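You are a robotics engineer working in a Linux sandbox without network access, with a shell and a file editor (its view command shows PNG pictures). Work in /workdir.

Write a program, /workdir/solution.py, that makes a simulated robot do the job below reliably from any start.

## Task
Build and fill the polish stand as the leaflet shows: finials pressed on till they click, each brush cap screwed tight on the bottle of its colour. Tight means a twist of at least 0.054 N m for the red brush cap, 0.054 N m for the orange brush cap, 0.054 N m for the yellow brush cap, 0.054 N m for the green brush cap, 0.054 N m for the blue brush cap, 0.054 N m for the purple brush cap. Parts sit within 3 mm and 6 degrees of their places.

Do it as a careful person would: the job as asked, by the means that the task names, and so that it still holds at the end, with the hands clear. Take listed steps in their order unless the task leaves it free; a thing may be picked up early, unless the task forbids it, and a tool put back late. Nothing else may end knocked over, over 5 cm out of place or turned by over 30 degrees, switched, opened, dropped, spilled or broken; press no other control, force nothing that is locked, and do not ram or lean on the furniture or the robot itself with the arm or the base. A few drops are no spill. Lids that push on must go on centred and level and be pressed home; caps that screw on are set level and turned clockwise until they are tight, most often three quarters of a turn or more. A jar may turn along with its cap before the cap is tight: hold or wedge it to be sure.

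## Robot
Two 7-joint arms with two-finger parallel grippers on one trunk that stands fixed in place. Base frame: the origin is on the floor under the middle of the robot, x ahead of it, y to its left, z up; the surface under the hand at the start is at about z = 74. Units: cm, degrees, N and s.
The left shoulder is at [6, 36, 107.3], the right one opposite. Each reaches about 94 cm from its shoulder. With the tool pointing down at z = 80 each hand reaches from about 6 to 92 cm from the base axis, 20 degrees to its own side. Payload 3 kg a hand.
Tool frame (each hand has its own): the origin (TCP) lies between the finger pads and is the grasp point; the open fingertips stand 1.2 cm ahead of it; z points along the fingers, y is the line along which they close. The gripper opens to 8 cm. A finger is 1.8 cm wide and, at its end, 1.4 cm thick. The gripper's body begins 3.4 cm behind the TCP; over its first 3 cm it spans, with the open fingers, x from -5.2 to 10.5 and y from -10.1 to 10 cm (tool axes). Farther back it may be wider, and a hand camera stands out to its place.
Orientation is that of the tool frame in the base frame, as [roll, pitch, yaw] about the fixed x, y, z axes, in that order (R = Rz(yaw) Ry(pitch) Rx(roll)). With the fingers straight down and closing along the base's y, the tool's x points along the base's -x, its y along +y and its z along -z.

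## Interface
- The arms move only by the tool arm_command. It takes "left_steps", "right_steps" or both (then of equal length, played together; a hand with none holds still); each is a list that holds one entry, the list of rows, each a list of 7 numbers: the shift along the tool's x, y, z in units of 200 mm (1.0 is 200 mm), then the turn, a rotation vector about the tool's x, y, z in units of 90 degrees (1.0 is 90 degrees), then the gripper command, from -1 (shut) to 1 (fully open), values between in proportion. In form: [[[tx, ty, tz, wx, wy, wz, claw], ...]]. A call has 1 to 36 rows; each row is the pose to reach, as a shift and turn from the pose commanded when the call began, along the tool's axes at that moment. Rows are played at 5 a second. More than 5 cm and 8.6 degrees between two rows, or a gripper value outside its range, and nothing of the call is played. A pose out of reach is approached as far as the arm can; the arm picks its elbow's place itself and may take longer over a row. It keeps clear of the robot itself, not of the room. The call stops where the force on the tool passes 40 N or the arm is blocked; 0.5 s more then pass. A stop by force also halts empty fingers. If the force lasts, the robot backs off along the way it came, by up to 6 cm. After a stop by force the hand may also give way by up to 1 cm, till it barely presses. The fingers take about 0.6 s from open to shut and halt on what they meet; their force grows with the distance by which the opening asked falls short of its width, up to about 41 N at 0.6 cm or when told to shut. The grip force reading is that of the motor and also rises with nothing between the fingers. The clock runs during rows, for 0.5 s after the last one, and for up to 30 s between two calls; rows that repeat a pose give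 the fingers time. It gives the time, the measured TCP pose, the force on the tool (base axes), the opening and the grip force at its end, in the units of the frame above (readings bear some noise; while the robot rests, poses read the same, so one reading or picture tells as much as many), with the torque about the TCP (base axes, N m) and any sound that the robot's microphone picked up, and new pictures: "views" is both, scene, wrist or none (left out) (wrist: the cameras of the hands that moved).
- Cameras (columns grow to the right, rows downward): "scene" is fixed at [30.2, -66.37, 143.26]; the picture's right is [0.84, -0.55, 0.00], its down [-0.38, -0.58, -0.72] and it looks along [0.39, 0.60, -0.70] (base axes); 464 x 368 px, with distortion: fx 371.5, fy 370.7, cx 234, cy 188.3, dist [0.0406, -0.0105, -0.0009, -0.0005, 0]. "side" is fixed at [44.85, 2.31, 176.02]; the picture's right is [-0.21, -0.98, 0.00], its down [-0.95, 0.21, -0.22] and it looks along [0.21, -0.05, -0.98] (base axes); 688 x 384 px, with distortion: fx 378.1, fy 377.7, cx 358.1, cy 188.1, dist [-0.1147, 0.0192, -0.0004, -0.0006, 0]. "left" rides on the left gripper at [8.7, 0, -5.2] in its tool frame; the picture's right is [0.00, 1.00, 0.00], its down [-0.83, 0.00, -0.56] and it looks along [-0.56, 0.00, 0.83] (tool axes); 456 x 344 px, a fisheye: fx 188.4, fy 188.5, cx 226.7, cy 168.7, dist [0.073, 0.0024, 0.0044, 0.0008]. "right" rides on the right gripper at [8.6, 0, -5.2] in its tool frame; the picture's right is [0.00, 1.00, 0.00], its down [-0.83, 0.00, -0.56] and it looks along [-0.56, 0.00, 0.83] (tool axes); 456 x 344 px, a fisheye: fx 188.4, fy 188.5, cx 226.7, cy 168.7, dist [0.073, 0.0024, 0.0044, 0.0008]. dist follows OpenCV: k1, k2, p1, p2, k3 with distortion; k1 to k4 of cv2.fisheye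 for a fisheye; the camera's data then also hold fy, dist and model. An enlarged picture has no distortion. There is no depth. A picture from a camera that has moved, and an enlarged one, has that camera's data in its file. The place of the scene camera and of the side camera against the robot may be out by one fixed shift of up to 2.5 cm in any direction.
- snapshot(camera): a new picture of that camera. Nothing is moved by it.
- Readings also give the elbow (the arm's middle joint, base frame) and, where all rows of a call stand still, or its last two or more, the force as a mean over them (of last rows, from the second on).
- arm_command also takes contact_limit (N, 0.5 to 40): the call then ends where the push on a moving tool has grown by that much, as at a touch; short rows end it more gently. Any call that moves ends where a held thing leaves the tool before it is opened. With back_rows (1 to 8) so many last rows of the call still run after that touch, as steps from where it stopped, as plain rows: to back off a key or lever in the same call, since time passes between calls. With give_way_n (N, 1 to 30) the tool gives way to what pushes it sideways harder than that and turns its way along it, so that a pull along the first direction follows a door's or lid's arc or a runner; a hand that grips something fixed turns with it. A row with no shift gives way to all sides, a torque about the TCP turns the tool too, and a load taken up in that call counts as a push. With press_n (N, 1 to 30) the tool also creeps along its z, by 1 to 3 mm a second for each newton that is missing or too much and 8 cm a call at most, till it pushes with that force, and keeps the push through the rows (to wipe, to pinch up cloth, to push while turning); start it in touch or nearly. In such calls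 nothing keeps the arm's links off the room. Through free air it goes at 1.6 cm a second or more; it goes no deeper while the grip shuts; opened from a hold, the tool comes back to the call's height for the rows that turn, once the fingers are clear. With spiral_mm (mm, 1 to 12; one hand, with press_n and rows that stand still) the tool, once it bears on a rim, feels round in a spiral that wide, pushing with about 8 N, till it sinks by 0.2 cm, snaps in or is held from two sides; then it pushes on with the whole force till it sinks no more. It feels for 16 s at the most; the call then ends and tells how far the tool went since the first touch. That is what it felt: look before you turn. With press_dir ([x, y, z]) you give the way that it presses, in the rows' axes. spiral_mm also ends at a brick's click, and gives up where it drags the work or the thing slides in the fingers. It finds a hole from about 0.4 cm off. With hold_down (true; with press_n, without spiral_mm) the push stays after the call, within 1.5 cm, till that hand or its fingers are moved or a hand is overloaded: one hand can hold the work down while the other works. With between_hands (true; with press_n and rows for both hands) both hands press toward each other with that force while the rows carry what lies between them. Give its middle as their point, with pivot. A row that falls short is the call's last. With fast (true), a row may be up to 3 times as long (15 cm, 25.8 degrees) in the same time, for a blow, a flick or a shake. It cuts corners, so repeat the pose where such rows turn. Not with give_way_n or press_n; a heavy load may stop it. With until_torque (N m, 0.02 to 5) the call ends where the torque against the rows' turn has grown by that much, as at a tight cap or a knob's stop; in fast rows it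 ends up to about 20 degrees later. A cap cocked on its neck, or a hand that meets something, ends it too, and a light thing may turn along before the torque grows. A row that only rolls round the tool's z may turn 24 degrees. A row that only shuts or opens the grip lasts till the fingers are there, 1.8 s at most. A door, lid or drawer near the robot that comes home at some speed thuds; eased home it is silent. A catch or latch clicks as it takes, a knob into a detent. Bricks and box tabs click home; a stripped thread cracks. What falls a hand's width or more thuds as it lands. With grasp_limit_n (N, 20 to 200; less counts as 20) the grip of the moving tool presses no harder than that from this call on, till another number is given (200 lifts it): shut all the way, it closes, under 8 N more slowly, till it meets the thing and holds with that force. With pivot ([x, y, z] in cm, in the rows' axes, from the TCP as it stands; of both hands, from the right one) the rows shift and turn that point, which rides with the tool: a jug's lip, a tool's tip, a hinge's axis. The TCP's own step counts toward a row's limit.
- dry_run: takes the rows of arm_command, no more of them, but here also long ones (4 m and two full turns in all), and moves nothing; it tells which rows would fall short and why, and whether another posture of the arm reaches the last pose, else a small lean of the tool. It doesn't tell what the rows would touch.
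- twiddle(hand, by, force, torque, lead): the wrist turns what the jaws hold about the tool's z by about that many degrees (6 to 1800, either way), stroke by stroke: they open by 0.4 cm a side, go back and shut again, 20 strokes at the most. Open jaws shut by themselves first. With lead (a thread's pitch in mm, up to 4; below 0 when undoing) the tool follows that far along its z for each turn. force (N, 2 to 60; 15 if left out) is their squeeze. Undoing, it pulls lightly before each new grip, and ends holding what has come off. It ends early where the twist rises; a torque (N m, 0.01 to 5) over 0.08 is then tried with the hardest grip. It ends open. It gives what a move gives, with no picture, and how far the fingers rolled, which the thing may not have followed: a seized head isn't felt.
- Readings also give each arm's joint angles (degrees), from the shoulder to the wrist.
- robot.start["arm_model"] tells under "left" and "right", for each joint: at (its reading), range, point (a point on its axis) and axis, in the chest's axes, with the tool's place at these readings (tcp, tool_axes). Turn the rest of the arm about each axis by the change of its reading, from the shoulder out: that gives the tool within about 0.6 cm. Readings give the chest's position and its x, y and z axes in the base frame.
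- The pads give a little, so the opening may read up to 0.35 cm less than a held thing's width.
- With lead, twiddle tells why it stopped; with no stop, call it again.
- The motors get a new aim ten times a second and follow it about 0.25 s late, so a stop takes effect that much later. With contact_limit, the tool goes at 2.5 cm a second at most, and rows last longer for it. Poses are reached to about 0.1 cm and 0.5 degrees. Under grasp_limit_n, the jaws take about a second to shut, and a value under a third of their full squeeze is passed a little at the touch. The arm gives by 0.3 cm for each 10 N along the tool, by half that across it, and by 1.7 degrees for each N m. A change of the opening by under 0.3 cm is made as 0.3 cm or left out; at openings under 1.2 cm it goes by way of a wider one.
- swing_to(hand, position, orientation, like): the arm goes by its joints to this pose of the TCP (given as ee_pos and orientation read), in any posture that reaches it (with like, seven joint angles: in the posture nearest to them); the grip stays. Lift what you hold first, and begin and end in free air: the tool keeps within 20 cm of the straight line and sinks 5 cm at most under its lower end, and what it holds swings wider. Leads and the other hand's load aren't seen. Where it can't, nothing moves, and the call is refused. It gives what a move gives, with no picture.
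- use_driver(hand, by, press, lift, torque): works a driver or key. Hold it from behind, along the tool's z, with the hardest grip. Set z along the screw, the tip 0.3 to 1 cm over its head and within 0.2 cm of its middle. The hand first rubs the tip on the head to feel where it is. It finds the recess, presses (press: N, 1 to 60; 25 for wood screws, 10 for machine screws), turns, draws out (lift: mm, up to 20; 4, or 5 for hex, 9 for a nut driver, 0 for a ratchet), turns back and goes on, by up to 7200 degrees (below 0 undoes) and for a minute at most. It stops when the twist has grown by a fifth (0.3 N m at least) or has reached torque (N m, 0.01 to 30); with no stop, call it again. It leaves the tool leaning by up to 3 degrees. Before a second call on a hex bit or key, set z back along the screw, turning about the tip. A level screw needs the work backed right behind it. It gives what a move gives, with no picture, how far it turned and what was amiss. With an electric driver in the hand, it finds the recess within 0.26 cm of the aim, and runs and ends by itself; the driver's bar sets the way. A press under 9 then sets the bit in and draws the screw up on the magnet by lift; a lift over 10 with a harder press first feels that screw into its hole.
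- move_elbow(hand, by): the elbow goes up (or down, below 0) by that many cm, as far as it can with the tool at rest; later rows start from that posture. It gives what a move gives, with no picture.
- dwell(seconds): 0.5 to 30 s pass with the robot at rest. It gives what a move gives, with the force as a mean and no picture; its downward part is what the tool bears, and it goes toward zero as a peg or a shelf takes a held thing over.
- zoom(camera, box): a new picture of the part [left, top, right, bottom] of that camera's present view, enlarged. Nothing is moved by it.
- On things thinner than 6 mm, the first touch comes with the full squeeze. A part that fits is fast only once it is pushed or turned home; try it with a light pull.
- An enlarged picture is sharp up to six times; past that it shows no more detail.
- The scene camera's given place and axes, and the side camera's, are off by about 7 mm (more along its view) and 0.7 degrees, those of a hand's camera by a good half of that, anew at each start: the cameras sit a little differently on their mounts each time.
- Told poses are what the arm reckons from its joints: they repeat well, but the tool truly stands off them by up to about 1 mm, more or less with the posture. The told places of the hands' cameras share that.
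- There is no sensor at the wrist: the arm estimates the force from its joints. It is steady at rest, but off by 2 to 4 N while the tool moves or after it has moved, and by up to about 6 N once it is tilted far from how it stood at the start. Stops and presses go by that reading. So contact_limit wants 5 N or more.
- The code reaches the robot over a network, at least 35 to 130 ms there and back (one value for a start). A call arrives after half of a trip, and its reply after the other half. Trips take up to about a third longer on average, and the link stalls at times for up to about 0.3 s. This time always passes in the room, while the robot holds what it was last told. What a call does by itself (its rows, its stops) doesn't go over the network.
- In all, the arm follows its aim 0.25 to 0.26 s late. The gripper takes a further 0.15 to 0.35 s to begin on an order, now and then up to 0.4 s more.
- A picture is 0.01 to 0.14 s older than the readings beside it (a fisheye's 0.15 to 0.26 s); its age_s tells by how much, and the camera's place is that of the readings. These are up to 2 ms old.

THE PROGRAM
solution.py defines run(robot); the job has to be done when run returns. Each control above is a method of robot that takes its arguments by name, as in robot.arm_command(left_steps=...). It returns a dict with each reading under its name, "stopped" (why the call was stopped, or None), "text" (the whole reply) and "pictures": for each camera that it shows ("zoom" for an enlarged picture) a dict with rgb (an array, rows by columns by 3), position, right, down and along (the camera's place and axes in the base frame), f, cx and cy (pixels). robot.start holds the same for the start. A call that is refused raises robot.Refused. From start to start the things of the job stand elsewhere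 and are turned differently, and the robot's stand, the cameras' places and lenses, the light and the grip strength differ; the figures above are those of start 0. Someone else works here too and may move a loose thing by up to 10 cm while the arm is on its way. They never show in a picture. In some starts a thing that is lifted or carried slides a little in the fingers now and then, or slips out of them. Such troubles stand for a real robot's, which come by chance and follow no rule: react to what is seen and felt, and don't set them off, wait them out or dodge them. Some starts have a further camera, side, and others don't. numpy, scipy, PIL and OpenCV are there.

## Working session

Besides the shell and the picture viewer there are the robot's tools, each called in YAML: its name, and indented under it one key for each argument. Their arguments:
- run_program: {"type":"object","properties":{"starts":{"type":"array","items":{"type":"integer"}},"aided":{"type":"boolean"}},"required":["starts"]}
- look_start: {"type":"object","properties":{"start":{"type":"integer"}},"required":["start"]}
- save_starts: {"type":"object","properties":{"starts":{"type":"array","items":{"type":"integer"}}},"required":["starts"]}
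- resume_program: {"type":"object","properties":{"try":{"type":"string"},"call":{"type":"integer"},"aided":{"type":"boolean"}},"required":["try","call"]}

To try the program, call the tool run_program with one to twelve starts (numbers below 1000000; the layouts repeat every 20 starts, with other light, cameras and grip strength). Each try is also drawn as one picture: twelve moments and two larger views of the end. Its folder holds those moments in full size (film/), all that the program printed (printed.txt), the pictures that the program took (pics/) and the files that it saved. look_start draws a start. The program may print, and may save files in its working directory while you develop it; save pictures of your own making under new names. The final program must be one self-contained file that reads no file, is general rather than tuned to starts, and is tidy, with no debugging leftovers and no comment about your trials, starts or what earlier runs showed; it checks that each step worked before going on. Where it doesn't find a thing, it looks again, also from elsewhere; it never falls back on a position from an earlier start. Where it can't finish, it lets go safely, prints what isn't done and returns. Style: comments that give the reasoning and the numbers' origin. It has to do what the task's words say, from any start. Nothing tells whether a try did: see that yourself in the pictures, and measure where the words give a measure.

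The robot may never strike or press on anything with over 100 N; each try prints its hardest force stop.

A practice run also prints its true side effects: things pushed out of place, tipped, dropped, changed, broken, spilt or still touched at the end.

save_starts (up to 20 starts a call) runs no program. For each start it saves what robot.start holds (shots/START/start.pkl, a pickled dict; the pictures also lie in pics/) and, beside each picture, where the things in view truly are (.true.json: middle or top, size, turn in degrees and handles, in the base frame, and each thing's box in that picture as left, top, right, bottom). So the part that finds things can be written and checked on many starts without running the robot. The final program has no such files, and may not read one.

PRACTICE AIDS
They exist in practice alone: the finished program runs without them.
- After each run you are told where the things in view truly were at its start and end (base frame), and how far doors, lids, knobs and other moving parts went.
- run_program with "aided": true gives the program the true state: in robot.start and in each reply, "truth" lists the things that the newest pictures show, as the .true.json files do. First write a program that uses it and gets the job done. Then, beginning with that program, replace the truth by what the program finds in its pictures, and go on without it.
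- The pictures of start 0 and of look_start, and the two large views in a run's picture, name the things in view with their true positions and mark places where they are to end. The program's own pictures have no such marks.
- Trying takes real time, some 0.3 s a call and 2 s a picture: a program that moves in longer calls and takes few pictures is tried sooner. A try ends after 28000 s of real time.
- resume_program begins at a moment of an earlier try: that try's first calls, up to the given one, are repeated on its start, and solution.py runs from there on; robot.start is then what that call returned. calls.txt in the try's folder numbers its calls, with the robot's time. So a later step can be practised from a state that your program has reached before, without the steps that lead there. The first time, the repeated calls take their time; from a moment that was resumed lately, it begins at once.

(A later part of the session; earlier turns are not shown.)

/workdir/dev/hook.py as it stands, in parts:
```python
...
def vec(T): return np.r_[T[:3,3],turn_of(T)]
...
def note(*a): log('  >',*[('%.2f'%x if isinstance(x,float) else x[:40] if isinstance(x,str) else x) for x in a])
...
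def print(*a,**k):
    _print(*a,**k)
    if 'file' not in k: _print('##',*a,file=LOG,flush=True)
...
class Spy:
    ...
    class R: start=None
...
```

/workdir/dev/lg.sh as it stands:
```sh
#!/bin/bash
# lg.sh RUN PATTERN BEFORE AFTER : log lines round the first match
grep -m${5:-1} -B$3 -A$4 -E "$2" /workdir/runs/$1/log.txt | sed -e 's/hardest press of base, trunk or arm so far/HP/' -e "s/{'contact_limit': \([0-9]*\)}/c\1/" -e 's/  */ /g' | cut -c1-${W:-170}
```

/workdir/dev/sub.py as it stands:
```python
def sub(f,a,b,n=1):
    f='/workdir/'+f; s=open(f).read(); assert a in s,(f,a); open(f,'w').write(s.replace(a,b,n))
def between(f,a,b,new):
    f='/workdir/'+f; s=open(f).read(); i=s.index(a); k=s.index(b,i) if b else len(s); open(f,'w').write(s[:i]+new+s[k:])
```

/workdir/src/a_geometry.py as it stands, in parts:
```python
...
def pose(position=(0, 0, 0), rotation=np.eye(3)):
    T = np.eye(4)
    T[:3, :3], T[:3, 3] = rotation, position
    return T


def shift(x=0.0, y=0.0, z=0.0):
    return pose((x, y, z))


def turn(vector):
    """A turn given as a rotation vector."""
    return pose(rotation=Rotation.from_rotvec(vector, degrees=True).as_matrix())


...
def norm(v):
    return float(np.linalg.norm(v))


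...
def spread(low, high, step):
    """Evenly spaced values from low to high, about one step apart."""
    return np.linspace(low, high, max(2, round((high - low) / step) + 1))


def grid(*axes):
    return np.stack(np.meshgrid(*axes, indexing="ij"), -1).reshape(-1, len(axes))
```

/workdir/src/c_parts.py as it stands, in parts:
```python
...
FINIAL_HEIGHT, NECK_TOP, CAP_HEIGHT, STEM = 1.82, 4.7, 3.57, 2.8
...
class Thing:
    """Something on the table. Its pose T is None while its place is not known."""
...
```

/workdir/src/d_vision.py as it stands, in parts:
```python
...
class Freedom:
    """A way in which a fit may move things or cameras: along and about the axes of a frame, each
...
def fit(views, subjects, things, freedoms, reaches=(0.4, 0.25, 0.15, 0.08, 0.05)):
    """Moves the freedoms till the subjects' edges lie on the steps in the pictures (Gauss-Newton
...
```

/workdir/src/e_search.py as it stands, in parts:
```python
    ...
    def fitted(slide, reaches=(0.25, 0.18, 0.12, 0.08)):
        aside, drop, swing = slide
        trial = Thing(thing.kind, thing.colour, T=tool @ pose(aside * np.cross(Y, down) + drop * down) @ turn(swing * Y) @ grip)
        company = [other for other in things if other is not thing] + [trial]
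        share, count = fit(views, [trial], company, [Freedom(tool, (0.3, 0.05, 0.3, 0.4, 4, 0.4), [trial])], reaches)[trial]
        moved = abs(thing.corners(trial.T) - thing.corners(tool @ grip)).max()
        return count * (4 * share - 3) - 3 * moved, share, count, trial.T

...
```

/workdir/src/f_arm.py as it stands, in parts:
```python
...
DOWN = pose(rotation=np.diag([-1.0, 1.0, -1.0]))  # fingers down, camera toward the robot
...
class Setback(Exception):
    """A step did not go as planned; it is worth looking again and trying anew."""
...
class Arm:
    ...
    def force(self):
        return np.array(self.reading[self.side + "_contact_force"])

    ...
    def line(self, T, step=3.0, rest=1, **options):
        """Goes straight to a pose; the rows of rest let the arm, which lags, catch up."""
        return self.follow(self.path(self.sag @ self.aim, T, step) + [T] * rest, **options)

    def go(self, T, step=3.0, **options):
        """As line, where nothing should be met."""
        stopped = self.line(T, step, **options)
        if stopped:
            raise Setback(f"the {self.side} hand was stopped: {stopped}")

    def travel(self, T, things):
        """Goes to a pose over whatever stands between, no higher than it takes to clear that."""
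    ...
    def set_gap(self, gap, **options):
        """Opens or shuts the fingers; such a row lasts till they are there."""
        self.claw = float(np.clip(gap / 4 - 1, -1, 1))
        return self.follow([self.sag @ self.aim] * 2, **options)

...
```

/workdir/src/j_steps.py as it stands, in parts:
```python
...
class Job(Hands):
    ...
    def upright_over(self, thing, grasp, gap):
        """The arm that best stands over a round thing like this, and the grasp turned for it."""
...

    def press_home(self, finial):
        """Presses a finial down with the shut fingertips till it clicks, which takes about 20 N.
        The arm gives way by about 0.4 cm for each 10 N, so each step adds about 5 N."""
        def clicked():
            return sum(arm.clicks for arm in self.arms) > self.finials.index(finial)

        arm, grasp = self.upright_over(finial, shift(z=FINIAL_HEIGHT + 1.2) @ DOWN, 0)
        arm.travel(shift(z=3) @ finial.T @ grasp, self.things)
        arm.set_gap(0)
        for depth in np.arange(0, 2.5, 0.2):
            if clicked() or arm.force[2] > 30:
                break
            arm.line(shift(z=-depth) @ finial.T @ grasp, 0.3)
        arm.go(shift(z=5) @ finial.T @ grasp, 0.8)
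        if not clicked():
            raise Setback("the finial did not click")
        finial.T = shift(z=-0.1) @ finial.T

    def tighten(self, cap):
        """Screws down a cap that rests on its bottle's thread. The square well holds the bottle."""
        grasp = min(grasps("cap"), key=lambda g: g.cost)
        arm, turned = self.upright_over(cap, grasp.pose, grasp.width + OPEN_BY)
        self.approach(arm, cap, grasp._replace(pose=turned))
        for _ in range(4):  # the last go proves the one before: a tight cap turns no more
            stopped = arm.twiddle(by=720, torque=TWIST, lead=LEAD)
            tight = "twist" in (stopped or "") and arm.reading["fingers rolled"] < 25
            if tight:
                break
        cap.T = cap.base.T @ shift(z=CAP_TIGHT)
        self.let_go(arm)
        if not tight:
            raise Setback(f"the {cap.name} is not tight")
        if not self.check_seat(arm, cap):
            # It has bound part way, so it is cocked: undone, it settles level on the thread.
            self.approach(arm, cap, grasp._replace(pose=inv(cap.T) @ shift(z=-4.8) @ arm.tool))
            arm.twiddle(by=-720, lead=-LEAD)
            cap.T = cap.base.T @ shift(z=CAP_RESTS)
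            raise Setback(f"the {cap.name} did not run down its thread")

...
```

```bash
cd /workdir && python3 - <<'E'
exec(open('/workdir/dev/sub.py').read())
between('src/e_search.py','    def fitted(slide',None,'''    def fitted(slide, reaches=(0.25, 0.18, 0.12, 0.08)):
        aside, drop, swing = slide
        T = tool @ pose(aside * np.cross(Y, down) + drop * down) @ turn(swing * Y) @ grip
        trial = Thing(thing.kind, thing.colour, T=T)
        company = [other for other in things if other is not thing] + [trial]
        between_pads = Freedom(tool, (0.3, 0.05, 0.3, 0.4, 4, 0.4), [trial])
        share, count = fit(views, [trial], company, [between_pads], reaches)[trial]
        way = norm((inv(tool) @ trial.T @ inv(grip))[:3, 3])  # among equals the shorter slide is the likelier
        return count * (4 * share - 3) - 5 * way, share, count, trial.T

    still, share, count, _ = fitted((0, 0, 0), (0.1, 0.08))
    note("in hand", share, count)
    if share > 0.9:
        return None
    slides = grid(spread(-1, 1, 0.5), spread(-0.5, 2.5, 0.5), (0, -4, 4, -9, 9))
    best, share, _, T = max(map(fitted, slides), key=lambda result: result[0])
    note("slid?", still, best, share, vec(inv(tool) @ T @ inv(grip)))
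    return T if share > 0.75 and best > still + 6 + 0.2 * count else None
''')
E
dev/lg.sh 033_start104 "did not click" 34 22; dev/lg.sh 033_start102 "did not click" 24 18
```

```text
95 209 r 11 c10 [69.06, -33.41, 75.71] [179.9, 0.1, -105.1] F [-0.9, 0.2, 2.5] g 2.8 0.0 
96 210 r 2 [69.06, -33.42, 75.7] [179.9, 0.1, -105.1] F [-0.9, 0.2, 2.5] g 1.47 43.4 
 measure [32] sag [-0.04 0.03 0.02] finial 1.00/20 [ 0.01 -0. -0. ]
 > grip [-0.05 0. 0.04 0.07 0.08 -0.07]
98 213 r 8 [69.03, -33.48, 81.27] [179.9, 0.1, -105.1] F [0.2, -2.6, 1.4] g 1.47 43.1 
99 214 r 2 [69.02, -33.38, 85.21] [179.9, 0.1, -105.1] F [0.0, 1.3, 0.0] g 1.47 43.4 
100 217 r 10 [68.18, -7.82, 85.26] [179.8, 0.4, -97.5] F [0.1, 0.1, -0.3] g 1.47 43.2 
 > in hand 0.99 [ 0.01 -0. -0. 0.01 -0.14 0. ]
 measure [34, 33] sag [-0.01 0.05 0. ] slab 0.99/101 [ 0.01 -0.01 0.01] riser 0.00/0 [ 0.01 -0.01 0.01] well bar 0.99/80 [ 0.03 -0.01 0.05] well bar 1.00/95 [ 0.07 -0.02 
 measure [34, 33] sag [-0.01 0.06 -0. ] slab 0.86/101 [-0. 0. 0.03] riser 0.00/0 [-0. 0. 0.03] well bar 0.91/80 [0. 0.01 0.05] well bar 0.97/95 [ 0. 0. -0.01] finial 0.99
103 219 r 6 [68.16, -7.81, 84.17] [179.7, -0.1, -97.6] F [0.6, 0.4, 2.2] g 1.47 43.0 
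 > hover [ 0.01 -0.01 1.33 -0.05 0.19 -0.24]
104 222 r 11 c8 [68.15, -7.83, 83.2] [179.7, -0.1, -97.6] F [0.1, 0.4, 3.4] g 1.47 43.3 
 > entry [ 0. -0.03 0.36 -0.05 0.19 -0.24] None
105 223 r 3 c18 [68.16, -7.8, 82.92] [179.7, -0.1, -97.6] F [-0.8, -0.9, 2.1] g 1.47 42.3 
 > deep [ 0.01 -0. 0.08 -0.05 0.19 -0.24]
 > in hand 0.94 [ 0.01 0.01 -0.01 -0.01 -0.33 -0. ]
 > misfit 0.08
107 225 r 2 [68.16, -7.8, 82.91] [179.7, -0.1, -97.5] F [-0.7, -1.0, 2.3] g 2.17 0.0 
108 227 r 8 [68.1, -7.84, 87.89] [179.7, -0.1, -97.6] F [-1.0, -0.8, 1.5] g 2.17 0.1 
 measure [36] sag [0.03 0.03 0.01] slab 1.00/4 [-0.02 -0. -0.04] riser 0.00/0 [-0.02 -0. -0.04] well bar 0.81/11 [-0.03 0. -0.04] well bar 0.99/25 [-0.03 -0. -0.04]
 > seated finial 0.83 [ 0.01 -0. -0.01 -0.02 -0.04 -0. ]
110 229 r 5 [68.15, -7.78, 87.18] [-179.8, -0.1, -112.4] F [-1.3, -0.1, 0.5] g 2.17 0.1 
111 230 r 2 [68.15, -7.77, 87.18] [-179.8, -0.1, -112.4] F [-1.2, -0.1, 0.6] g 0.0 33.4 
112 233 r 12 [68.13, -7.82, 84.25] [-179.8, -0.1, -112.4] F [0.4, 0.0, 3.7] g 0.0 33.7 
113 234 r 2 [68.16, -7.8, 84.24] [-179.7, 0.0, -112.4] F [-0.3, -0.2, 6.7] g 0.0 33.0 
114 235 r 2 [68.19, -7.77, 84.21] [-179.7, 0.0, -112.4] F [-1.4, -0.4, 10.4] g 0.0 33.7 
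115 237 r 2 [68.2, -7.74, 84.18] [-179.9, 0.3, -112.5] F [-0.8, -0.6, 13.1] g 0.0 34.0 
116 238 r 2 [68.26, -7.71, 84.15] [-179.8, 0.4, -112.5] F [-0.3, -1.1, 15.6] g 0.0 33.1 
117 239 r 2 [68.29, -7.7, 84.14] [-179.9, 0.4, -112.5] F [-2.9, -2.0, 19.1] g 0.0 33.7 
118 240 r 2 [68.28, -7.69, 84.13] [-179.9, 0.4, -112.5] F [-5.0, -3.0, 23.2] g 0.0 33.3 
119 241 r 2 [68.28, -7.68, 84.13] [-179.8, 0.4, -112.5] F [-6.6, -3.8, 27.0] g 0.0 33.4 
120 242 r 2 [68.28, -7.67, 84.13] [-179.8, 0.4, -112.5] F [-8.2, -4.5, 30.8] g 0.0 33.6 
121 244 r 10 [68.13, -7.76, 89.19] [179.9, 0.0, -112.4] F [-0.5, -1.0, 0.2] g 0.0 33.8 
## Setback at the finial: the finial did not click.
122 246 r 2 [68.13, -7.76, 89.19] [179.9, 0.0, -112.4] F [-0.4, -1.0, 0.2] g 0.8 0.1 
123 249 r 10 c15 [68.1, -7.8, 93.24] [179.9, 0.0, -112.4] F [-0.6, 0.1, 0.3] g 0.8 0.0 
124 252 r 13 [60.97, -7.75, 102.34] [179.8, -10.1, 179.9] F [1.3, 0.0, 0.9] g 0.8 0.1 
126 256 r 14 [66.87, -12.4, 102.87] [179.8, -15.0, -105.0] F [0.3, -0.7, 1.9] g 0.8 0.1 
 > group slab 0.87 [ 65.64 -17.28 74. -0. 0. -97.28]
 > found finial [68.07 -7.71 81.1 -0. 0. 7.72]
128 262 r 8 [68.13, -7.8, 87.24] [179.9, -0.1, -112.4] F [-1.5, 1.0, 1.4] g 0.8 0.1 
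129 264 r 2 [68.13, -7.8, 87.24] [179.9, -0.1, -112.4] F [-1.6, 1.0, 1.4] g 0.0 33.2 
130 267 r 12 [68.15, -7.74, 84.25] [179.9, -0.1, -112.4] F [-2.3, 0.6, 3.3] g 0.0 33.3 
131 268 r 2 [68.17, -7.73, 84.24] [-180.0, -0.1, -112.4] F [-2.8, 0.2, 5.8] g 0.0 33.1 
132 269 r 2 [68.19, -7.72, 84.22] [-180.0, 0.0, -112.4] F [-4.3, -0.3, 9.5] g 0.0 33.5 
133 270 r 2 [68.25, -7.69, 84.14] [-179.8, 0.1, -112.4] F [-2.6, -0.7, 12.6] g 0.0 33.4 
134 271 r 2 [68.27, -7.68, 84.12] [-179.8, 0.2, -112.4] F [-2.8, -0.9, 14.3] g 0.0 33.0 
135 272 r 2 [68.27, -7.67, 84.12] [-179.8, 0.2, -112.3] F [-5.4, -1.9, 18.7] g 0.0 33.3 
136 273 r 2 [68.27, -7.67, 84.11] [-179.8, 0.2, -112.3] F [-7.1, -2.8, 22.4] g 0.0 33.3 
137 274 r 2 [68.27, -7.66, 84.11] [-179.8, 0.2, -112.4] F [-8.9, -3.8, 25.9] g 0.0 33.3 
138 275 r 2 [68.27, -7.66, 84.1] [-179.8, 0.2, -112.4] F [-10.6, -4.6, 29.9] g 0.0 33.8 
139 276 r 2 [68.27, -7.66, 84.1] [-179.8, 0.3, -112.4] F [-12.3, -5.4, 33.8] g 0.0 33.9 
140 279 r 10 [68.13, -7.77, 89.19] [179.9, -0.1, -112.4] F [-1.3, -0.5, 1.6] g 0.0 33.3 
## Setback at the finial: the finial did not click.
141 280 r 2 [68.13, -7.77, 89.18] [179.9, -0.1, -112.4] F [-1.3, -0.6, 1.5] g 0.8 0.0 
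142 283 r 10 c15 [68.15, -7.79, 93.24] [179.9, -0.1, -112.4] F [0.1, -0.4, 0.7] g 0.8 0.0 
 > hover [ 0.04 0.05 1.29 0.13 0.09 -0.16]
101 219 r 11 c8 [69.54, -10.48, 83.04] [-179.8, -0.6, -108.1] F [1.4, 0.3, -1.7] g 1.49 36.0 
 > entry [-0.02 0.03 0.32 0.13 0.09 -0.16] None
102 220 r 3 c18 [69.58, -10.47, 82.79] [-179.8, -0.6, -108.1] F [1.0, 0.2, -2.7] g 1.49 36.0 
 > deep [-0.03 0.07 0.07 0.13 0.09 -0.16]
 > in hand 0.93 [ 0.02 0. -0.01 0. -0.04 0. ]
 > misfit 0.07
104 221 r 2 [69.58, -10.47, 82.78] [-179.8, -0.6, -108.1] F [1.1, 0.0, -2.4] g 2.18 0.1 
105 224 r 8 [69.49, -10.55, 87.74] [-179.8, -0.6, -108.1] F [0.6, 0.0, -1.5] g 2.18 0.1 
 measure [36] sag [-0.03 -0.01 -0.11] slab 1.00/9 [-0.01 0.06 -0. ] riser 0.00/0 [-0.01 0.06 -0. ] well bar 0.87/7 [0. 0.04 0.01] well bar 0.95/27 [-0.02 0.04 0. ]
 > seated finial 0.82 [ 0.01 0.02 0.04 -0.01 -0.12 0. ]
107 225 r 4 [69.53, -10.39, 87.13] [179.9, 0.0, -107.6] F [0.4, 0.9, 0.2] g 2.18 0.0 
108 227 r 2 [69.53, -10.39, 87.13] [179.9, 0.0, -107.6] F [0.3, 1.1, 0.3] g 0.0 28.1 
109 230 r 11 [69.59, -10.4, 84.2] [179.9, 0.0, -107.6] F [-0.7, 2.0, 2.8] g 0.0 27.9 
110 231 r 2 [69.6, -10.39, 84.18] [179.9, 0.1, -107.6] F [-1.5, 1.4, 5.8] g 0.0 28.2 
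111 232 r 2 [69.63, -10.37, 84.15] [-180.0, 0.1, -107.6] F [-2.0, 0.9, 8.8] g 0.0 27.8 
112 233 r 2 [69.63, -10.34, 84.13] [-179.9, 0.2, -107.6] F [-0.6, 1.8, 10.3] g 0.0 28.2 
113 234 r 2 [69.67, -10.33, 84.1] [-179.9, 0.2, -107.6] F [-2.6, 1.9, 13.6] g 0.0 27.7 
114 235 r 2 [69.69, -10.32, 84.09] [-179.8, 0.3, -107.6] F [-3.8, 0.5, 17.5] g 0.0 27.5 
115 236 r 2 [69.68, -10.31, 84.08] [-179.7, 0.4, -107.6] F [-3.7, 1.3, 20.7] g 0.0 27.9 
116 237 r 2 [69.68, -10.31, 84.08] [-179.8, 0.3, -107.6] F [-7.3, -1.3, 25.1] g 0.0 28.5 
117 238 r 2 [69.68, -10.32, 84.07] [-179.7, 0.4, -107.6] F [-7.2, -0.4, 28.6] g 0.0 27.5 
118 239 r 2 [69.68, -10.32, 84.07] [-179.7, 0.3, -107.6] F [-10.4, -2.9, 32.4] g 0.0 28.2 
119 242 r 10 [69.53, -10.44, 89.15] [179.9, 0.0, -107.6] F [0.7, 2.1, -3.1] g 0.0 28.1 
## Setback at the finial: the finial did not click.
120 243 r 2 [69.53, -10.44, 89.14] [179.9, 0.0, -107.6] F [0.7, 2.0, -2.9] g 0.79 0.1 
121 246 r 10 c15 [69.57, -10.43, 93.18] [179.9, 0.0, -107.6] F [0.9, 0.5, -1.5] g 0.79 0.2 
122 249 r 14 [62.43, -10.38, 102.29] [-179.9, -9.9, 179.9] F [0.1, 1.4, -1.2] g 0.79 0.0 
124 253 r 14 [68.32, -14.97, 102.78] [-179.9, -15.3, -105.3] F [0.3, 3.2, -3.0] g 0.79 0.1 
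 > group slab 0.86 [ 67.86 -20.11 74. 0. -0. -92.58]
 > found finial [ 69.5 -10.37 81.1 0. -0. -92.58]
 > also red bottle False [65.01 -3.81 74. -0. -0. 56.48]
126 260 r 8 [69.52, -10.33, 87.13] [179.9, -0.3, -107.7] F [0.8, 1.8, -2.3] g 0.79 0.1 
127 261 r 2 [69.52, -10.33, 87.13] [179.9, -0.3, -107.7] F [0.7, 1.8, -2.0] g 0.0 28.0 
128 264 r 11 [69.53, -10.29, 84.21] [179.9, -0.3, -107.7] F [1.1, 0.7, 0.2] g 0.0 28.6 
129 265 r 2 [69.57, -10.27, 84.19] [180.0, -0.2, -107.7] F [0.2, 0.3, 4.0] g 0.0 27.5 
130 266 r 2 [69.61, -10.29, 84.17] [-179.9, -0.1, -107.7] F [-0.2, 0.6, 6.8] g 0.0 28.1 
131 267 r 2 [69.63, -10.25, 84.14] [-179.8, -0.1, -107.7] F [-0.1, 0.5, 9.6] g 0.0 28.2 
132 268 r 2 [69.7, -10.17, 84.08] [-179.7, 0.0, -107.7] F [0.0, 0.6, 11.1] g 0.0 28.1 
133 269 r 2 [69.7, -10.17, 84.07] [-179.7, 0.0, -107.7] F [-1.5, -0.2, 15.0] g 0.0 28.3 
134 270 r 2 [69.7, -10.17, 84.06] [-179.7, 0.0, -107.7] F [-3.6, -1.0, 18.6] g 0.0 28.0 
135 271 r 2 [69.7, -10.17, 84.06] [-179.7, 0.0, -107.7] F [-5.2, -1.7, 22.5] g 0.0 27.9 
136 272 r 2 [69.68, -10.21, 84.04] [-179.7, 0.0, -107.7] F [-8.9, -4.8, 27.1] g 0.0 27.6 heard: snap
```

```bash
cd /workdir && grep -h -B2 "heard: snap" runs/033_start*/log.txt | sed -e 's/  */ /g' | cut -c1-120 | awk '{print}' | grep -v '^--' | paste - - - | sed -e 's/[0-9]* [0-9]* [rl] [0-9]* \[[-0-9.]*, [-0-9.]*, \([0-9.]*\)\] \[[^]]*\] F/z \1/g' -e 's/ g 0.0 [0-9.]*//g'; dev/lg.sh 033_start104 "heard: snap" 10 3
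```

```text
z 84.31 [-0.5, -1.0, 12.7] 	z 84.24 [0.3, -0.1, 13.8] 	z 84.2 [-2.5, -2.3, 17.7] heard: snap
z 84.32 [-1.5, -0.8, 8.6] 	z 84.29 [-0.9, -0.6, 11.6] 	z 84.19 [-3.2, -1.8, 15.8] heard: snap
z 84.06 [-3.6, -1.0, 18.6] 	z 84.06 [-5.2, -1.7, 22.5] 	z 84.04 [-8.9, -4.8, 27.1] heard: snap
z 84.08 [-7.4, 0.1, 28.3] 	z 84.07 [-6.7, -0.5, 31.8] 	z 89.2 [1.6, 2.1, -2.1] heard: snap
z 84.14 [-6.5, -3.8, 23.4] 	z 84.13 [-8.0, -4.9, 27.2] 	z 84.11 [-10.8, -6.0, 31.9] heard: snap
z 84.26 [-2.2, 0.7, 7.6] 	z 84.24 [-1.5, 0.9, 11.1] 	z 84.14 [-3.1, -0.1, 16.5] heard: snap
z 84.14 [-5.6, -1.0, 23.0] 	z 84.14 [-7.3, -1.9, 26.8] 	z 84.1 [-8.1, -2.6, 28.9] heard: snap
z 84.22 [0.2, -0.7, 8.4] 	z 84.18 [0.6, -0.5, 13.3] 	z 84.09 [0.1, 0.0, 14.8] heard: snap
z 84.24 [-0.1, -0.4, 8.2] 	z 84.2 [0.0, -1.0, 11.5] 	z 84.17 [-3.1, -1.7, 12.4] heard: snap
z 84.25 [-0.8, 0.5, 7.2] 	z 84.23 [0.2, 0.2, 10.8] 	z 84.13 [-1.7, 0.7, 14.7] heard: snap
z 84.25 [0.0, 0.5, 9.9] 	z 84.23 [0.5, 0.8, 12.5] 	z 84.14 [-1.5, 0.2, 13.3] heard: snap
z 84.18 [0.1, -1.2, 12.8] 	z 84.17 [-0.2, -2.9, 14.8] 	z 84.15 [-3.9, -4.9, 21.0] heard: snap
z 84.18 [-1.7, -4.0, 10.0] 	z 84.16 [0.0, -3.0, 10.8] 	z 84.08 [-3.8, -4.0, 14.8] heard: snap
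z 84.19 [-1.8, -0.9, 9.7] 	z 84.16 [-1.1, -2.2, 12.5] 	z 84.1 [-2.5, -2.1, 13.7] heard: snap
147 296 r 8 [68.1, -7.76, 87.17] [-179.9, 0.0, -112.3] F [-1.5, 0.3, 1.4] g 0.8 0.1 
148 298 r 2 [68.1, -7.76, 87.18] [-179.9, 0.0, -112.3] F [-1.5, 0.3, 1.5] g 0.0 33.2 
149 301 r 12 [68.09, -7.71, 84.24] [-179.9, 0.0, -112.3] F [-0.1, 1.1, 4.4] g 0.0 33.5 
150 302 r 2 [68.11, -7.7, 84.23] [-179.8, 0.0, -112.3] F [-0.6, 1.0, 6.6] g 0.0 33.3 
151 303 r 2 [68.16, -7.69, 84.19] [-179.8, 0.1, -112.3] F [-2.2, -0.1, 10.2] g 0.0 33.6 
152 304 r 2 [68.21, -7.7, 84.17] [-179.7, 0.2, -112.3] F [-2.3, 0.9, 13.4] g 0.0 33.0 
153 305 r 2 [68.25, -7.67, 84.12] [-179.6, 0.3, -112.3] F [-1.3, 1.1, 15.8] g 0.0 33.4 
154 306 r 2 [68.26, -7.68, 84.14] [-179.6, 0.3, -112.3] F [-3.4, 0.1, 18.9] g 0.0 33.5 
155 307 r 2 [68.26, -7.67, 84.14] [-179.6, 0.3, -112.3] F [-5.6, -1.0, 23.0] g 0.0 33.0 
156 308 r 2 [68.26, -7.67, 84.14] [-179.6, 0.3, -112.4] F [-7.3, -1.9, 26.8] g 0.0 33.0 
157 309 r 2 [68.26, -7.69, 84.1] [-179.6, 0.4, -112.4] F [-8.1, -2.6, 28.9] g 0.0 33.2 heard: snap
158 312 r 10 [68.09, -7.74, 89.2] [-179.9, 0.0, -112.3] F [0.5, 1.6, -0.1] g 0.0 33.8 
== saved 04 call 158
==== STEP finial cpu 66
```

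```bash
cd /workdir; grep -h "heard" runs/033_start*/log.txt | sed 's/.*heard/heard/' | sort | uniq -c
```

```text
     14 heard: snap
      1 heard: thud
```

```bash
cd /workdir && grep -n "" runs/033_start104/calls.txt | sed -n '108,113p' | cut -c1-150; cat > solution.py <<'E'
import numpy as np
from scipy.spatial.transform import Rotation
def run(robot):
    r=robot.start; R=Rotation.from_euler('xyz',r['right_orientation'],degrees=True).as_matrix()
    def step(d,n=2,**k):
        v=R.T@np.array(d)/20
        r=robot.arm_command(right_steps=[[[*map(float,v),0,0,0,-1]]*n],**k)
        print(r['right_ee_pos'],r['right_orientation'],r['right_contact_force'],r['right_ft_torque'],'snap' in r['text'],r['stopped']); return r
    r=step((0,0,-2.5)); F0=np.array(r['right_contact_force'])
    r=step((0,0,-.3))
    for k in range(12):
        F=np.array(r['right_contact_force'])-F0
        r=step((*(0.015*F[:2]),-0.2))
        if 'snap' in r['text'] or F[2]>28: break
    step((0,0,3))
E
```

```text
108:108 226.9 s arm_command
109:109 227.1 s zoom
110:110 228.9 s arm_command
111:111 230.3 s arm_command
112:112 233.4 s arm_command
113:113 234.4 s arm_command
```

resume_program:
  try: "033_start104"
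  call: 111

```text
start 104: the program ran to its end; ended at 243 s after 12 calls; force stops 0; side effects: none; picture: runs/034_start104/film.png
truly, at the start (base frame, cm): marble slab middle [65.7, -17.2, 78.0], turned -97.0 degrees; riser block middle [75.3, -48.2, 75.7], turned -86.0 degrees; well bar middle [49.1, -43.1, 74.7], turned -78.0 degrees; well bar middle [61.6, -47.9, 74.7], turned -71.0 degrees; colour sign middle [83.6, 6.9, 82.6], turned -86.0 degrees; red polish bottle middle [53.7, 8.4, 76.3], turned -105.0 degrees; orange polish bottle middle [59.6, 2.6, 76.3], turned -73.0 degrees; yellow polish bottle middle [64.1, 10.0, 76.3], turned -86.0 degrees; green polish bottle middle [48.0, 8.5, 76.3], turned -110.0 degrees; blue polish bottle middle [59.8, 8.4, 76.3], turned -85.0 degrees; purple polish bottle middle [65.5, 5.0, 76.3], turned -110.0 degrees; brass finial middle [69.1, -33.2, 74.9], turned -122.0 degrees; brass finial middle [76.9, -33.3, 74.9], turned -79.0 degrees; red brush cap middle [75.3, 15.5, 77.8], turned -95.0 degrees; orange brush cap middle [74.2, 3.0, 77.8], turned -95.0 degrees; yellow brush cap middle [76.0, 23.9, 77.8], turned -95.0 degrees
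truly, at the end (base frame, cm): marble slab middle [65.7, -17.2, 78.0], turned -97.0 degrees; riser block middle [67.0, -17.3, 77.9], turned -97.0 degrees; well bar middle [66.9, -17.4, 80.3], turned -97.0 degrees; well bar middle [60.8, -16.5, 76.9], turned -97.0 degrees; colour sign middle [83.6, 6.9, 82.6], turned -86.0 degrees; red polish bottle middle [53.7, 8.4, 76.3], turned -105.0 degrees; orange polish bottle middle [59.6, 2.6, 76.3], turned -73.0 degrees; yellow polish bottle middle [64.1, 10.0, 76.3], turned -86.0 degrees; green polish bottle middle [48.0, 8.5, 76.3], turned -110.0 degrees; blue polish bottle middle [59.8, 8.4, 76.3], turned -85.0 degrees; purple polish bottle middle [65.5, 5.0, 76.3], turned -110.0 degrees; brass finial middle [68.1, -7.6, 82.0], turned -114.0 degrees; brass finial middle [76.9, -33.3, 74.9], turned -79.0 degrees; red brush cap middle [75.3, 15.5, 77.8], turned -95.0 degrees; orange brush cap middle [74.2, 3.0, 77.8], turned -95.0 degrees; yellow brush cap middle [76.0, 23.9, 77.8], turned -95.0 degrees
[68.14, -7.8, 84.72] [-179.8, -0.1, -112.4] [-0.7, -0.9, 2.5] [-0.04, -0.17, -0.17] False None
[68.15, -7.79, 84.43] [-179.8, -0.1, -112.4] [-0.4, 0.0, 3.3] [-0.1, -0.14, -0.12] False None
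[68.18, -7.81, 84.24] [-179.8, -0.1, -112.4] [-0.2, 0.5, 4.9] [-0.12, -0.15, -0.07] False None
[68.17, -7.78, 84.23] [-179.7, 0.0, -112.4] [-0.3, -0.2, 6.9] [0.0, -0.11, -0.11] False None
[68.19, -7.73, 84.21] [-179.7, 0.0, -112.4] [-0.5, -0.7, 10.2] [-0.05, -0.09, -0.2] False None
[68.23, -7.7, 84.18] [-179.9, 0.2, -112.5] [1.0, -0.8, 11.5] [0.02, 0.03, -0.22] False None
[68.26, -7.69, 84.17] [-179.8, 0.3, -112.5] [1.0, -0.7, 14.4] [0.01, 0.01, -0.18] False None
[68.3, -7.67, 84.14] [-179.9, 0.3, -112.5] [-0.4, -1.1, 17.0] [0.0, 0.04, -0.17] False None
[68.3, -7.67, 84.13] [-179.9, 0.3, -112.5] [-2.9, -2.2, 21.2] [-0.04, 0.08, -0.17] False None
[68.3, -7.67, 84.13] [-179.9, 0.3, -112.5] [-4.6, -3.1, 25.0] [-0.04, 0.11, -0.17] False None
[68.28, -7.7, 84.08] [-179.7, 0.5, -112.5] [-4.5, -3.4, 27.4] [-0.02, 0.08, -0.14] True None
[68.08, -7.76, 85.56] [179.9, 0.0, -112.4] [-0.9, -0.1, 0.6] [0.05, -0.18, -0.06] False None
```

```bash
cd /workdir && cat > solution.py <<'E'
import numpy as np
from scipy.spatial.transform import Rotation
def run(robot):
    r=robot.start; R=Rotation.from_euler('xyz',r['right_orientation'],degrees=True).as_matrix()
    def step(d,n=2,**k):
        v=R.T@np.array(d)/20
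        r=robot.arm_command(right_steps=[[[*map(float,v),0,0,0,-1]]*n],**k)
        print(r['right_ee_pos'],r['right_orientation'],r['right_contact_force'],'snap' in r['text'],r['stopped']); return r
    r=step((0,0,-2.5)); P0=np.array(r['right_ee_pos'])
    r=step((0,0,-.3))
    for k in range(12):
        F=np.array(r['right_contact_force'])
        r=step((*(P0-r['right_ee_pos'])[:2],-0.2))
        if 'snap' in r['text'] or F[2]>28: break
    step((0,0,3))
E
```

```text
(no output)
```

resume_program:
  try: "033_start104"
  call: 111

```text
start 104: the program ran to its end; ended at 240 s after 9 calls; force stops 0; side effects: none; picture: runs/035_start104/film.png
truly, at the start (base frame, cm): marble slab middle [65.7, -17.2, 78.0], turned -97.0 degrees; riser block middle [75.3, -48.2, 75.7], turned -86.0 degrees; well bar middle [49.1, -43.1, 74.7], turned -78.0 degrees; well bar middle [61.6, -47.9, 74.7], turned -71.0 degrees; colour sign middle [83.6, 6.9, 82.6], turned -86.0 degrees; red polish bottle middle [53.7, 8.4, 76.3], turned -105.0 degrees; orange polish bottle middle [59.6, 2.6, 76.3], turned -73.0 degrees; yellow polish bottle middle [64.1, 10.0, 76.3], turned -86.0 degrees; green polish bottle middle [48.0, 8.5, 76.3], turned -110.0 degrees; blue polish bottle middle [59.8, 8.4, 76.3], turned -85.0 degrees; purple polish bottle middle [65.5, 5.0, 76.3], turned -110.0 degrees; brass finial middle [69.1, -33.2, 74.9], turned -122.0 degrees; brass finial middle [76.9, -33.3, 74.9], turned -79.0 degrees; red brush cap middle [75.3, 15.5, 77.8], turned -95.0 degrees; orange brush cap middle [74.2, 3.0, 77.8], turned -95.0 degrees; yellow brush cap middle [76.0, 23.9, 77.8], turned -95.0 degrees
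truly, at the end (base frame, cm): marble slab middle [65.7, -17.2, 78.0], turned -97.0 degrees; riser block middle [67.0, -17.3, 77.9], turned -97.0 degrees; well bar middle [66.9, -17.4, 80.3], turned -97.0 degrees; well bar middle [60.8, -16.5, 76.9], turned -97.0 degrees; colour sign middle [83.6, 6.9, 82.6], turned -86.0 degrees; red polish bottle middle [53.7, 8.4, 76.3], turned -105.0 degrees; orange polish bottle middle [59.6, 2.6, 76.3], turned -73.0 degrees; yellow polish bottle middle [64.1, 10.0, 76.3], turned -86.0 degrees; green polish bottle middle [48.0, 8.5, 76.3], turned -110.0 degrees; blue polish bottle middle [59.8, 8.4, 76.3], turned -85.0 degrees; purple polish bottle middle [65.5, 5.0, 76.3], turned -110.0 degrees; brass finial middle [68.1, -7.6, 82.0], turned -114.0 degrees; brass finial middle [76.9, -33.3, 74.9], turned -79.0 degrees; red brush cap middle [75.3, 15.5, 77.8], turned -95.0 degrees; orange brush cap middle [74.2, 3.0, 77.8], turned -95.0 degrees; yellow brush cap middle [76.0, 23.9, 77.8], turned -95.0 degrees
[68.14, -7.8, 84.72] [-179.8, -0.1, -112.4] [-0.7, -0.9, 2.5] False None
[68.15, -7.79, 84.43] [-179.8, -0.1, -112.4] [-0.4, 0.0, 3.3] False None
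[68.08, -7.78, 84.24] [-179.8, -0.1, -112.4] [-0.2, 0.1, 4.6] False None
[68.16, -7.76, 84.23] [-179.8, -0.1, -112.4] [-2.2, 0.7, 6.4] False None
[68.15, -7.77, 84.22] [-179.7, 0.1, -112.4] [-2.9, 1.1, 9.5] False None
[68.2, -7.76, 84.19] [-179.6, 0.1, -112.4] [-2.9, 0.9, 12.3] False None
[68.2, -7.8, 84.14] [-179.5, 0.3, -112.4] [-2.2, 0.5, 15.5] False None
[68.13, -7.76, 84.12] [-179.5, 0.3, -112.4] [-2.9, 1.6, 16.8] True None
[68.0, -7.9, 86.22] [-179.8, -0.1, -112.4] [-2.0, -0.3, 1.7] False None
```

```bash
cd /workdir && python3 - <<'E'
exec(open('/workdir/dev/sub.py').read())
between('src/j_steps.py','    def press_home(','    def tighten(','''    def press_home(self, finial):
        """Presses a finial down with the shut fingertips till it clicks, which takes about 15 N.
        The arm gives way by about 0.5 cm for each 10 N, so each step adds about 4 N. It also
        creeps sideways, which would jam the finial on its post, so each step takes that back."""
        def clicked():
            return sum(arm.clicks for arm in self.arms) > self.finials.index(finial)

        arm, grasp = self.upright_over(finial, shift(z=FINIAL_HEIGHT + 1.2) @ DOWN, 0)
        touch, back = finial.T @ grasp, np.zeros(2)
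        arm.travel(shift(z=3) @ touch, self.things)
        arm.set_gap(0)
        for depth in np.arange(-0.2, 2.5, 0.2):
            if clicked() or arm.force[2] > 32:
                break
            arm.line(shift(*back, -depth) @ touch, 0.3)
            back += 0.8 * (touch - arm.tool)[:2, 3]
        arm.go(shift(z=5) @ touch, 0.8)
        if not clicked():
            raise Setback("the finial did not click")
        finial.T = shift(z=-0.1) @ finial.T

''')
E
grep -n -E "^##|plan|found|relay|also" runs/033_start104/log.txt | sed -n '18,60p' | sed 's/  */ /g' | cut -c1-150; echo; grep -n -E "^##|plan|found|relay|also" runs/033_start111/log.txt | sed -n '9,60p' | sed 's/  */ /g'| cut -c1-150
```

```text
436: > found red bottle [51.06 -1.03 74. -0. -0. 7.54]
437: > plan red bottle right [ -0. -0.1 3.19 -119.27 119.27 15.7 ] 1.25
468: > plan orange bottle right [ 0. 0. 3.2 127.28 -127.28 -0. ] 0.91
507:## Setback at the orange bottle: the orange bottle has shifted in the fingers.
527: > found orange bottle [54.11 -0.21 74. -0. -0. -0.71]
528: > plan orange bottle left [ 0. 0. 3.2 127.28 127.28 0. ] 1.17
608:## Setback at the orange bottle: the orange bottle does not go in.
626: > found orange bottle [54.02 -0.46 74. -0. -0. -1.22]
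627: > plan orange bottle right [ -0. -0.1 3.19 -119.27 119.27 15.7 ] 1.18
640:## Setback at the orange bottle: the orange bottle has slipped out of the fingers.
646: > found orange bottle [58.05 -2.37 75.31 67.14 72.52 72.52]
647:## Setback at the orange bottle: neither hand can bring the orange bottle to its place.
651: > found orange bottle [57.88 -2.25 75.31 72.12 64.66 64.66]
652:## Setback at the orange bottle: neither hand can bring the orange bottle to its place.
656: > found orange bottle [57.88 -2.22 75.31 72.38 64.22 64.22]
657:## Setback at the orange bottle: neither hand can bring the orange bottle to its place.
658:## Giving up: neither hand can bring the orange bottle to its place. Not done: orange bottle, yellow bottle, red cap, orange cap, yellow cap, gree

321: > plan red bottle right [ 0. 0. 3.2 127.28 -127.28 -0. ] 0.95
397:## Setback at the red bottle: the red bottle does not go in.
417: > found red bottle [57.86 4.09 74. 0. -0. 0.61]
418: > plan red bottle left [ 0. 0. 3.2 127.28 127.28 0. ] 1.15
450: > plan orange bottle right [ 0. 0. 3.2 127.28 -127.28 -0. ] 0.98
485: > plan yellow bottle right [ -0.17 0. 3.16 0. 155. 0. ] 2.00
543:## Setback at the yellow bottle: the right hand was stopped: out of reach.
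546:## Setback at the yellow bottle: the right hand was stopped: out of reach.
549:## Setback at the yellow bottle: the right hand was stopped: out of reach.
552:## Setback at the yellow bottle: the right hand was stopped: out of reach.
555:## Setback at the yellow bottle: the right hand was stopped: out of reach.
558:## Setback at the yellow bottle: the right hand was stopped: out of reach.
559:## Giving up: the right hand was stopped: out of reach. Not done: yellow bottle, red cap, orange cap, yellow cap, green cap, blue cap, purple cap,
```

```bash
cd /workdir && f(){ sed -n "$2p" runs/$1/log.txt | sed -e 's/  */ /g' -e "s/{'contact_limit': \([0-9]*\)}/c\1/" -e 's/hardest press of base, trunk or arm so far/HP/' | cut -c1-${W:-175}; }; f 033_start104 545,575; echo; f 033_start104 627,646; echo; f 033_start111 499,512;  W=400 f 033_start111 538,546
```

```text
 measure [100, 99] sag [ 0.08 -0.03 0.03] slab 0.79/65 [-0. 0.01 0.01] riser 0.99/27 [-0. 0. 0.04] well bar 0.92/131 [-0. -0.01 0. ] well bar 0.97/41 [-0. -0.04 0.05] orange b
379 715 l 6 [60.76, -16.62, 81.73] [-179.4, 0.5, 172.5] F [-0.8, -1.4, -0.7] g 2.55 43.0 
 > hover [-0.1 0.04 2.07 -0.09 0.41 -0.24]
380 718 l 11 c8 [60.78, -16.61, 80.72] [-179.4, 0.5, 172.5] F [0.1, -0.2, -0.5] g 2.55 43.1 
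 > entry [-0.09 0.03 1.06 -0.09 0.41 -0.24] None
381 720 l 9 [60.7, -16.65, 82.8] [-179.4, 0.5, 172.5] F [0.7, -1.8, -1.8] g 2.55 43.3 
382 722 l 4 [60.7, -16.65, 82.8] [-179.4, 0.5, 172.5] F [0.8, -1.8, -1.8] g 2.55 43.3 
 > in hand 0.85 [ 0.02 0. -0.01 0.05 0.05 -0.16]
 > slid? 0.85 [ 0.02 0. -0.01 0.05 0.05 -0.16]
 measure [102, 101] sag [ 0.06 0.03 -0.04] slab 0.78/63 [-0.03 0.02 0.01] riser 0.98/27 [-0.02 0. 0.02] well bar 0.92/129 [-0.02 0.01 0.03] well bar 0.96/40 [-0.02 0. 0.03]
 measure [102, 101] sag [ 0.06 0.03 -0.03] slab 0.77/64 [-0.01 0.01 0.04] riser 0.98/27 [ 0. -0. 0.04] well bar 0.93/129 [-0. -0.01 0.05] well bar 0.96/40 [-0. -0.01 0.04] ora
385 729 l 6 [60.79, -16.69, 81.68] [-179.4, 0.5, 172.5] F [-1.0, -0.9, -0.3] g 2.55 43.3 
 > hover [-0.15 0.01 2.03 -0.01 0.51 -0.19]
386 732 l 11 c8 [60.83, -16.62, 80.7] [-179.5, 0.5, 172.5] F [0.5, 0.6, -0.7] g 2.55 43.5 
 > entry [-0.07 -0.02 1.05 -0.01 0.41 -0.19] None
387 734 l 9 [60.75, -16.7, 82.81] [-179.5, 0.5, 172.5] F [-0.5, -2.0, -1.5] g 2.55 42.9 
388 735 l 4 [60.79, -16.61, 82.79] [-179.5, 0.5, 172.5] F [-0.3, -1.3, -1.8] g 2.55 42.9 
 > in hand 0.85 [ 0.02 -0. -0.01 0.02 -0.09 -0.09]
 measure [104, 103] sag [ 0.06 0.03 -0.04] slab 0.81/63 [ 0. 0.02 -0.01] riser 0.97/27 [ 0.01 0.01 -0. ] well bar 0.97/129 [ 0.01 0.01 -0.04] well bar 0.97/40 [ 0.01 -0. 0.01]
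 measure [104, 103] sag [ 0.06 0.03 -0.03] slab 0.80/64 [-0. -0. 0.04] riser 0.98/27 [ 0. -0.01 0.04] well bar 0.95/129 [-0.01 -0.01 0.01] well bar 0.97/42 [-0.01 -0.02 0.05] 
391 738 l 6 [60.88, -16.64, 81.69] [-179.5, 0.5, 172.5] F [-0.6, -1.2, -1.1] g 2.55 43.3 
 > hover [-0.1 -0.05 2.03 0.11 0.41 -0.06]
392 740 l 11 c8 [60.88, -16.63, 80.73] [-179.5, 0.5, 172.5] F [-0.4, -1.2, -0.6] g 2.55 43.1 
 > entry [-0.09 -0.05 1.07 0.11 0.41 -0.06] None
393 743 l 9 [60.84, -16.72, 82.85] [-179.5, 0.6, 172.5] F [-0.5, -1.9, -1.1] g 2.55 43.2 
394 744 l 1 [60.8, -16.65, 84.68] [-179.5, 0.5, 172.5] F [-0.8, -1.8, -2.6] g 2.55 43.1 
395 749 l 20 [60.51, -16.69, 84.8] [-179.9, 0.5, 16.3] F [0.5, -1.5, -0.8] g 2.55 43.4 
396 750 l 3 [60.47, -16.75, 84.84] [179.7, 0.5, -7.4] F [-1.2, -1.8, -0.7] g 2.55 43.6 
397 751 l 4 [60.45, -16.71, 82.82] [179.7, 0.5, -7.3] F [-0.9, -1.4, -0.5] g 2.55 43.1 
 > in hand 0.88 [-0.02 -0.01 0.01 -0.13 -0.58 0.12]
 measure [106, 105] sag [ 0.04 0. -0.02] slab 0.99/94 [-0.09 0.03 -0.18] riser 0.00/0 [-0.09 0.03 -0.18] well bar 0.99/68 [-0.13 0.14 -0.16] well bar 0.91/78 [-0.12 0.19 -0.17

 > plan orange bottle right [ -0. -0.1 3.19 -119.27 119.27 15.7 ] 1.18
435 829 r 2 [52.81, -4.68, 102.78] [179.7, -15.0, -105.1] F [-0.9, 0.0, 0.8] g 3.78 0.1 
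436 832 r 9 [54.13, -0.58, 83.21] [-180.0, 15.0, -91.3] F [-2.1, 0.8, 1.5] g 3.78 0.0 
 > confirm orange bottle 1.00 [-0.01 -0.09 -0. 0. -0. 1.44]
 measure [115] sag [-0.02 0.02 0.01] orange bottle 0.98/110 [0. 0.01 0.02]
438 834 r 3 c10 [54.06, -0.57, 80.66] [-180.0, 15.0, -89.7] F [-1.4, -2.1, 1.2] g 3.78 0.0 
439 836 r 11 c10 [54.05, -0.59, 77.17] [-180.0, 15.0, -89.7] F [-0.5, 0.0, 1.1] g 3.78 0.0 
440 838 r 2 [54.05, -0.59, 77.18] [-180.0, 15.0, -89.7] F [-0.5, -0.1, 1.2] g 2.55 43.2 
 measure [116] sag [-0.02 0.08 0.01] orange bottle 0.98/55 [-0.05 0.01 -0.16]
 > grip [ 0. 0. 0.01 -0.02 -0.01 0.19]
442 840 r 8 [54.08, -0.54, 82.64] [-180.0, 15.0, -89.7] F [-0.8, -1.5, 0.3] g 2.55 43.1 
443 841 r 1 [54.11, -0.64, 86.69] [-180.0, 14.9, -89.8] F [-2.3, 1.5, 0.6] g 2.55 43.3 
444 842 r 13 [55.62, -4.07, 86.64] [179.6, 15.3, -111.1] F [-3.0, 1.1, 1.4] g 0.0 33.6 stopped in row 3 (right hand): the held thing left the tool; the commanded pose is now t
## Setback at the orange bottle: the orange bottle has slipped out of the fingers.
445 844 r 2 [55.6, -4.02, 86.63] [179.6, 15.2, -111.1] F [-1.9, 0.7, 0.1] g 0.8 0.1 
446 847 r 10 c15 [55.6, -4.06, 90.61] [179.6, 15.2, -111.1] F [-0.6, -1.1, 0.9] g 0.8 0.0 
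447 850 r 15 [48.52, -3.9, 102.28] [-179.8, -10.1, -180.0] F [-1.0, 1.4, 0.6] g 0.8 0.0 
449 854 r 14 [54.4, -8.58, 102.8] [179.9, -15.2, -105.2] F [-0.3, 1.9, 1.7] g 0.8 0.0 
 > seated orange bottle 0.22 [ 0.07 0.1 -0.2 -0.42 0.83 0.09]
 > found orange bottle [58.05 -2.37 75.31 67.14 72.52 72.52]

 > in hand 0.98 [-0. 0.01 0. 0.08 0.62 -0.35]
 measure [95, 94] sag [ 0.04 -0.06 -0.03] slab 0.72/66 [ 0.2 -0.15 -0.34] riser 0.29/10 [ 0.16 -0.14 -0.33] well bar 0.67/118 [ 0.08 -0.06 -0.15] well bar 0.85/44 [ 0.17 -0.14
 measure [95, 94] sag [ 0.01 -0.04 -0.02] slab 0.81/67 [-0.11 0.11 0.19] riser 0.68/10 [-0.14 0.12 0.19] well bar 0.65/119 [-0.04 0.03 0.2 ] well bar 0.89/43 [-0.14 0.13 0.17]
331 631 r 6 [62.24, -23.27, 81.08] [179.8, 24.6, 179.9] F [-1.2, -0.8, -0.9] g 2.55 29.1 
 > hover [-0.09 0.01 1.78 0.01 0.61 0.06]
332 634 r 11 c8 [62.26, -23.29, 80.08] [179.8, 24.6, 179.9] F [0.3, 0.6, 2.9] g 2.55 28.7 
 > entry [-0.07 -0.01 0.78 0.01 0.61 0.06] None
333 635 r 5 c18 [62.28, -23.28, 79.31] [179.8, 24.6, 179.9] F [-0.5, -1.7, 2.8] g 2.55 28.4 
 > deep [-0.05 -0. 0.01 0.01 0.61 0.06]
 > in hand 0.00 [-0. 0. -0. -0. -0. -0.]
 > slid? 0.78 [ 0.28 -0.02 0.29 -0.15 -11.46 0.11]
 > misfit 0.58
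335 642 r 11 [62.24, -23.31, 82.42] [179.8, 24.6, 179.9] F [0.0, -1.0, -0.9] g 2.55 29.1 
336 643 r 5 [62.42, -23.27, 82.53] [179.8, 13.6, 179.9] F [-0.4, -1.6, 0.1] g 2.55 28.3 
 > in hand 0.00 [-0. -0. 0. -0. 0. 0.]
 > slid? 0.75 [-0.12 -0.02 0.22 -0.12 15.5 0.38]
 > misfit 0.66
351 680 r 11 [62.12, -23.33, 82.39] [179.8, 30.5, 179.5] F [-2.1, -3.3, -0.7] g 2.55 29.1 
352 681 r 6 [61.97, -23.19, 82.43] [-179.6, 42.5, 179.9] F [-0.4, -1.7, 0.9] g 2.55 28.8 right hand out of reach, approached as far as the arm can: row 3 (row 3: joint 6 at its end (1 is at the shoulder); short by 0.1 cm and 3.0 degrees)
## Setback at the yellow bottle: the right hand was stopped: out of reach.
353 684 r 10 c15 [61.89, -23.27, 86.36] [-179.6, 42.5, 179.9] F [0.8, -2.2, -1.0] g 2.55 28.6 
354 686 r 7 [59.74, -25.51, 85.13] [-179.6, 42.5, 179.9] F [0.1, -0.6, 0.1] g 2.55 28.9 right hand out of reach, approached as far as the arm can: row 2 (row 2: joint 6 at its end (1 is at the shoulder); short by 3.3 cm and 0.0 degrees)
## Setback at the yellow bottle: the right hand was stopped: out of reach.
```

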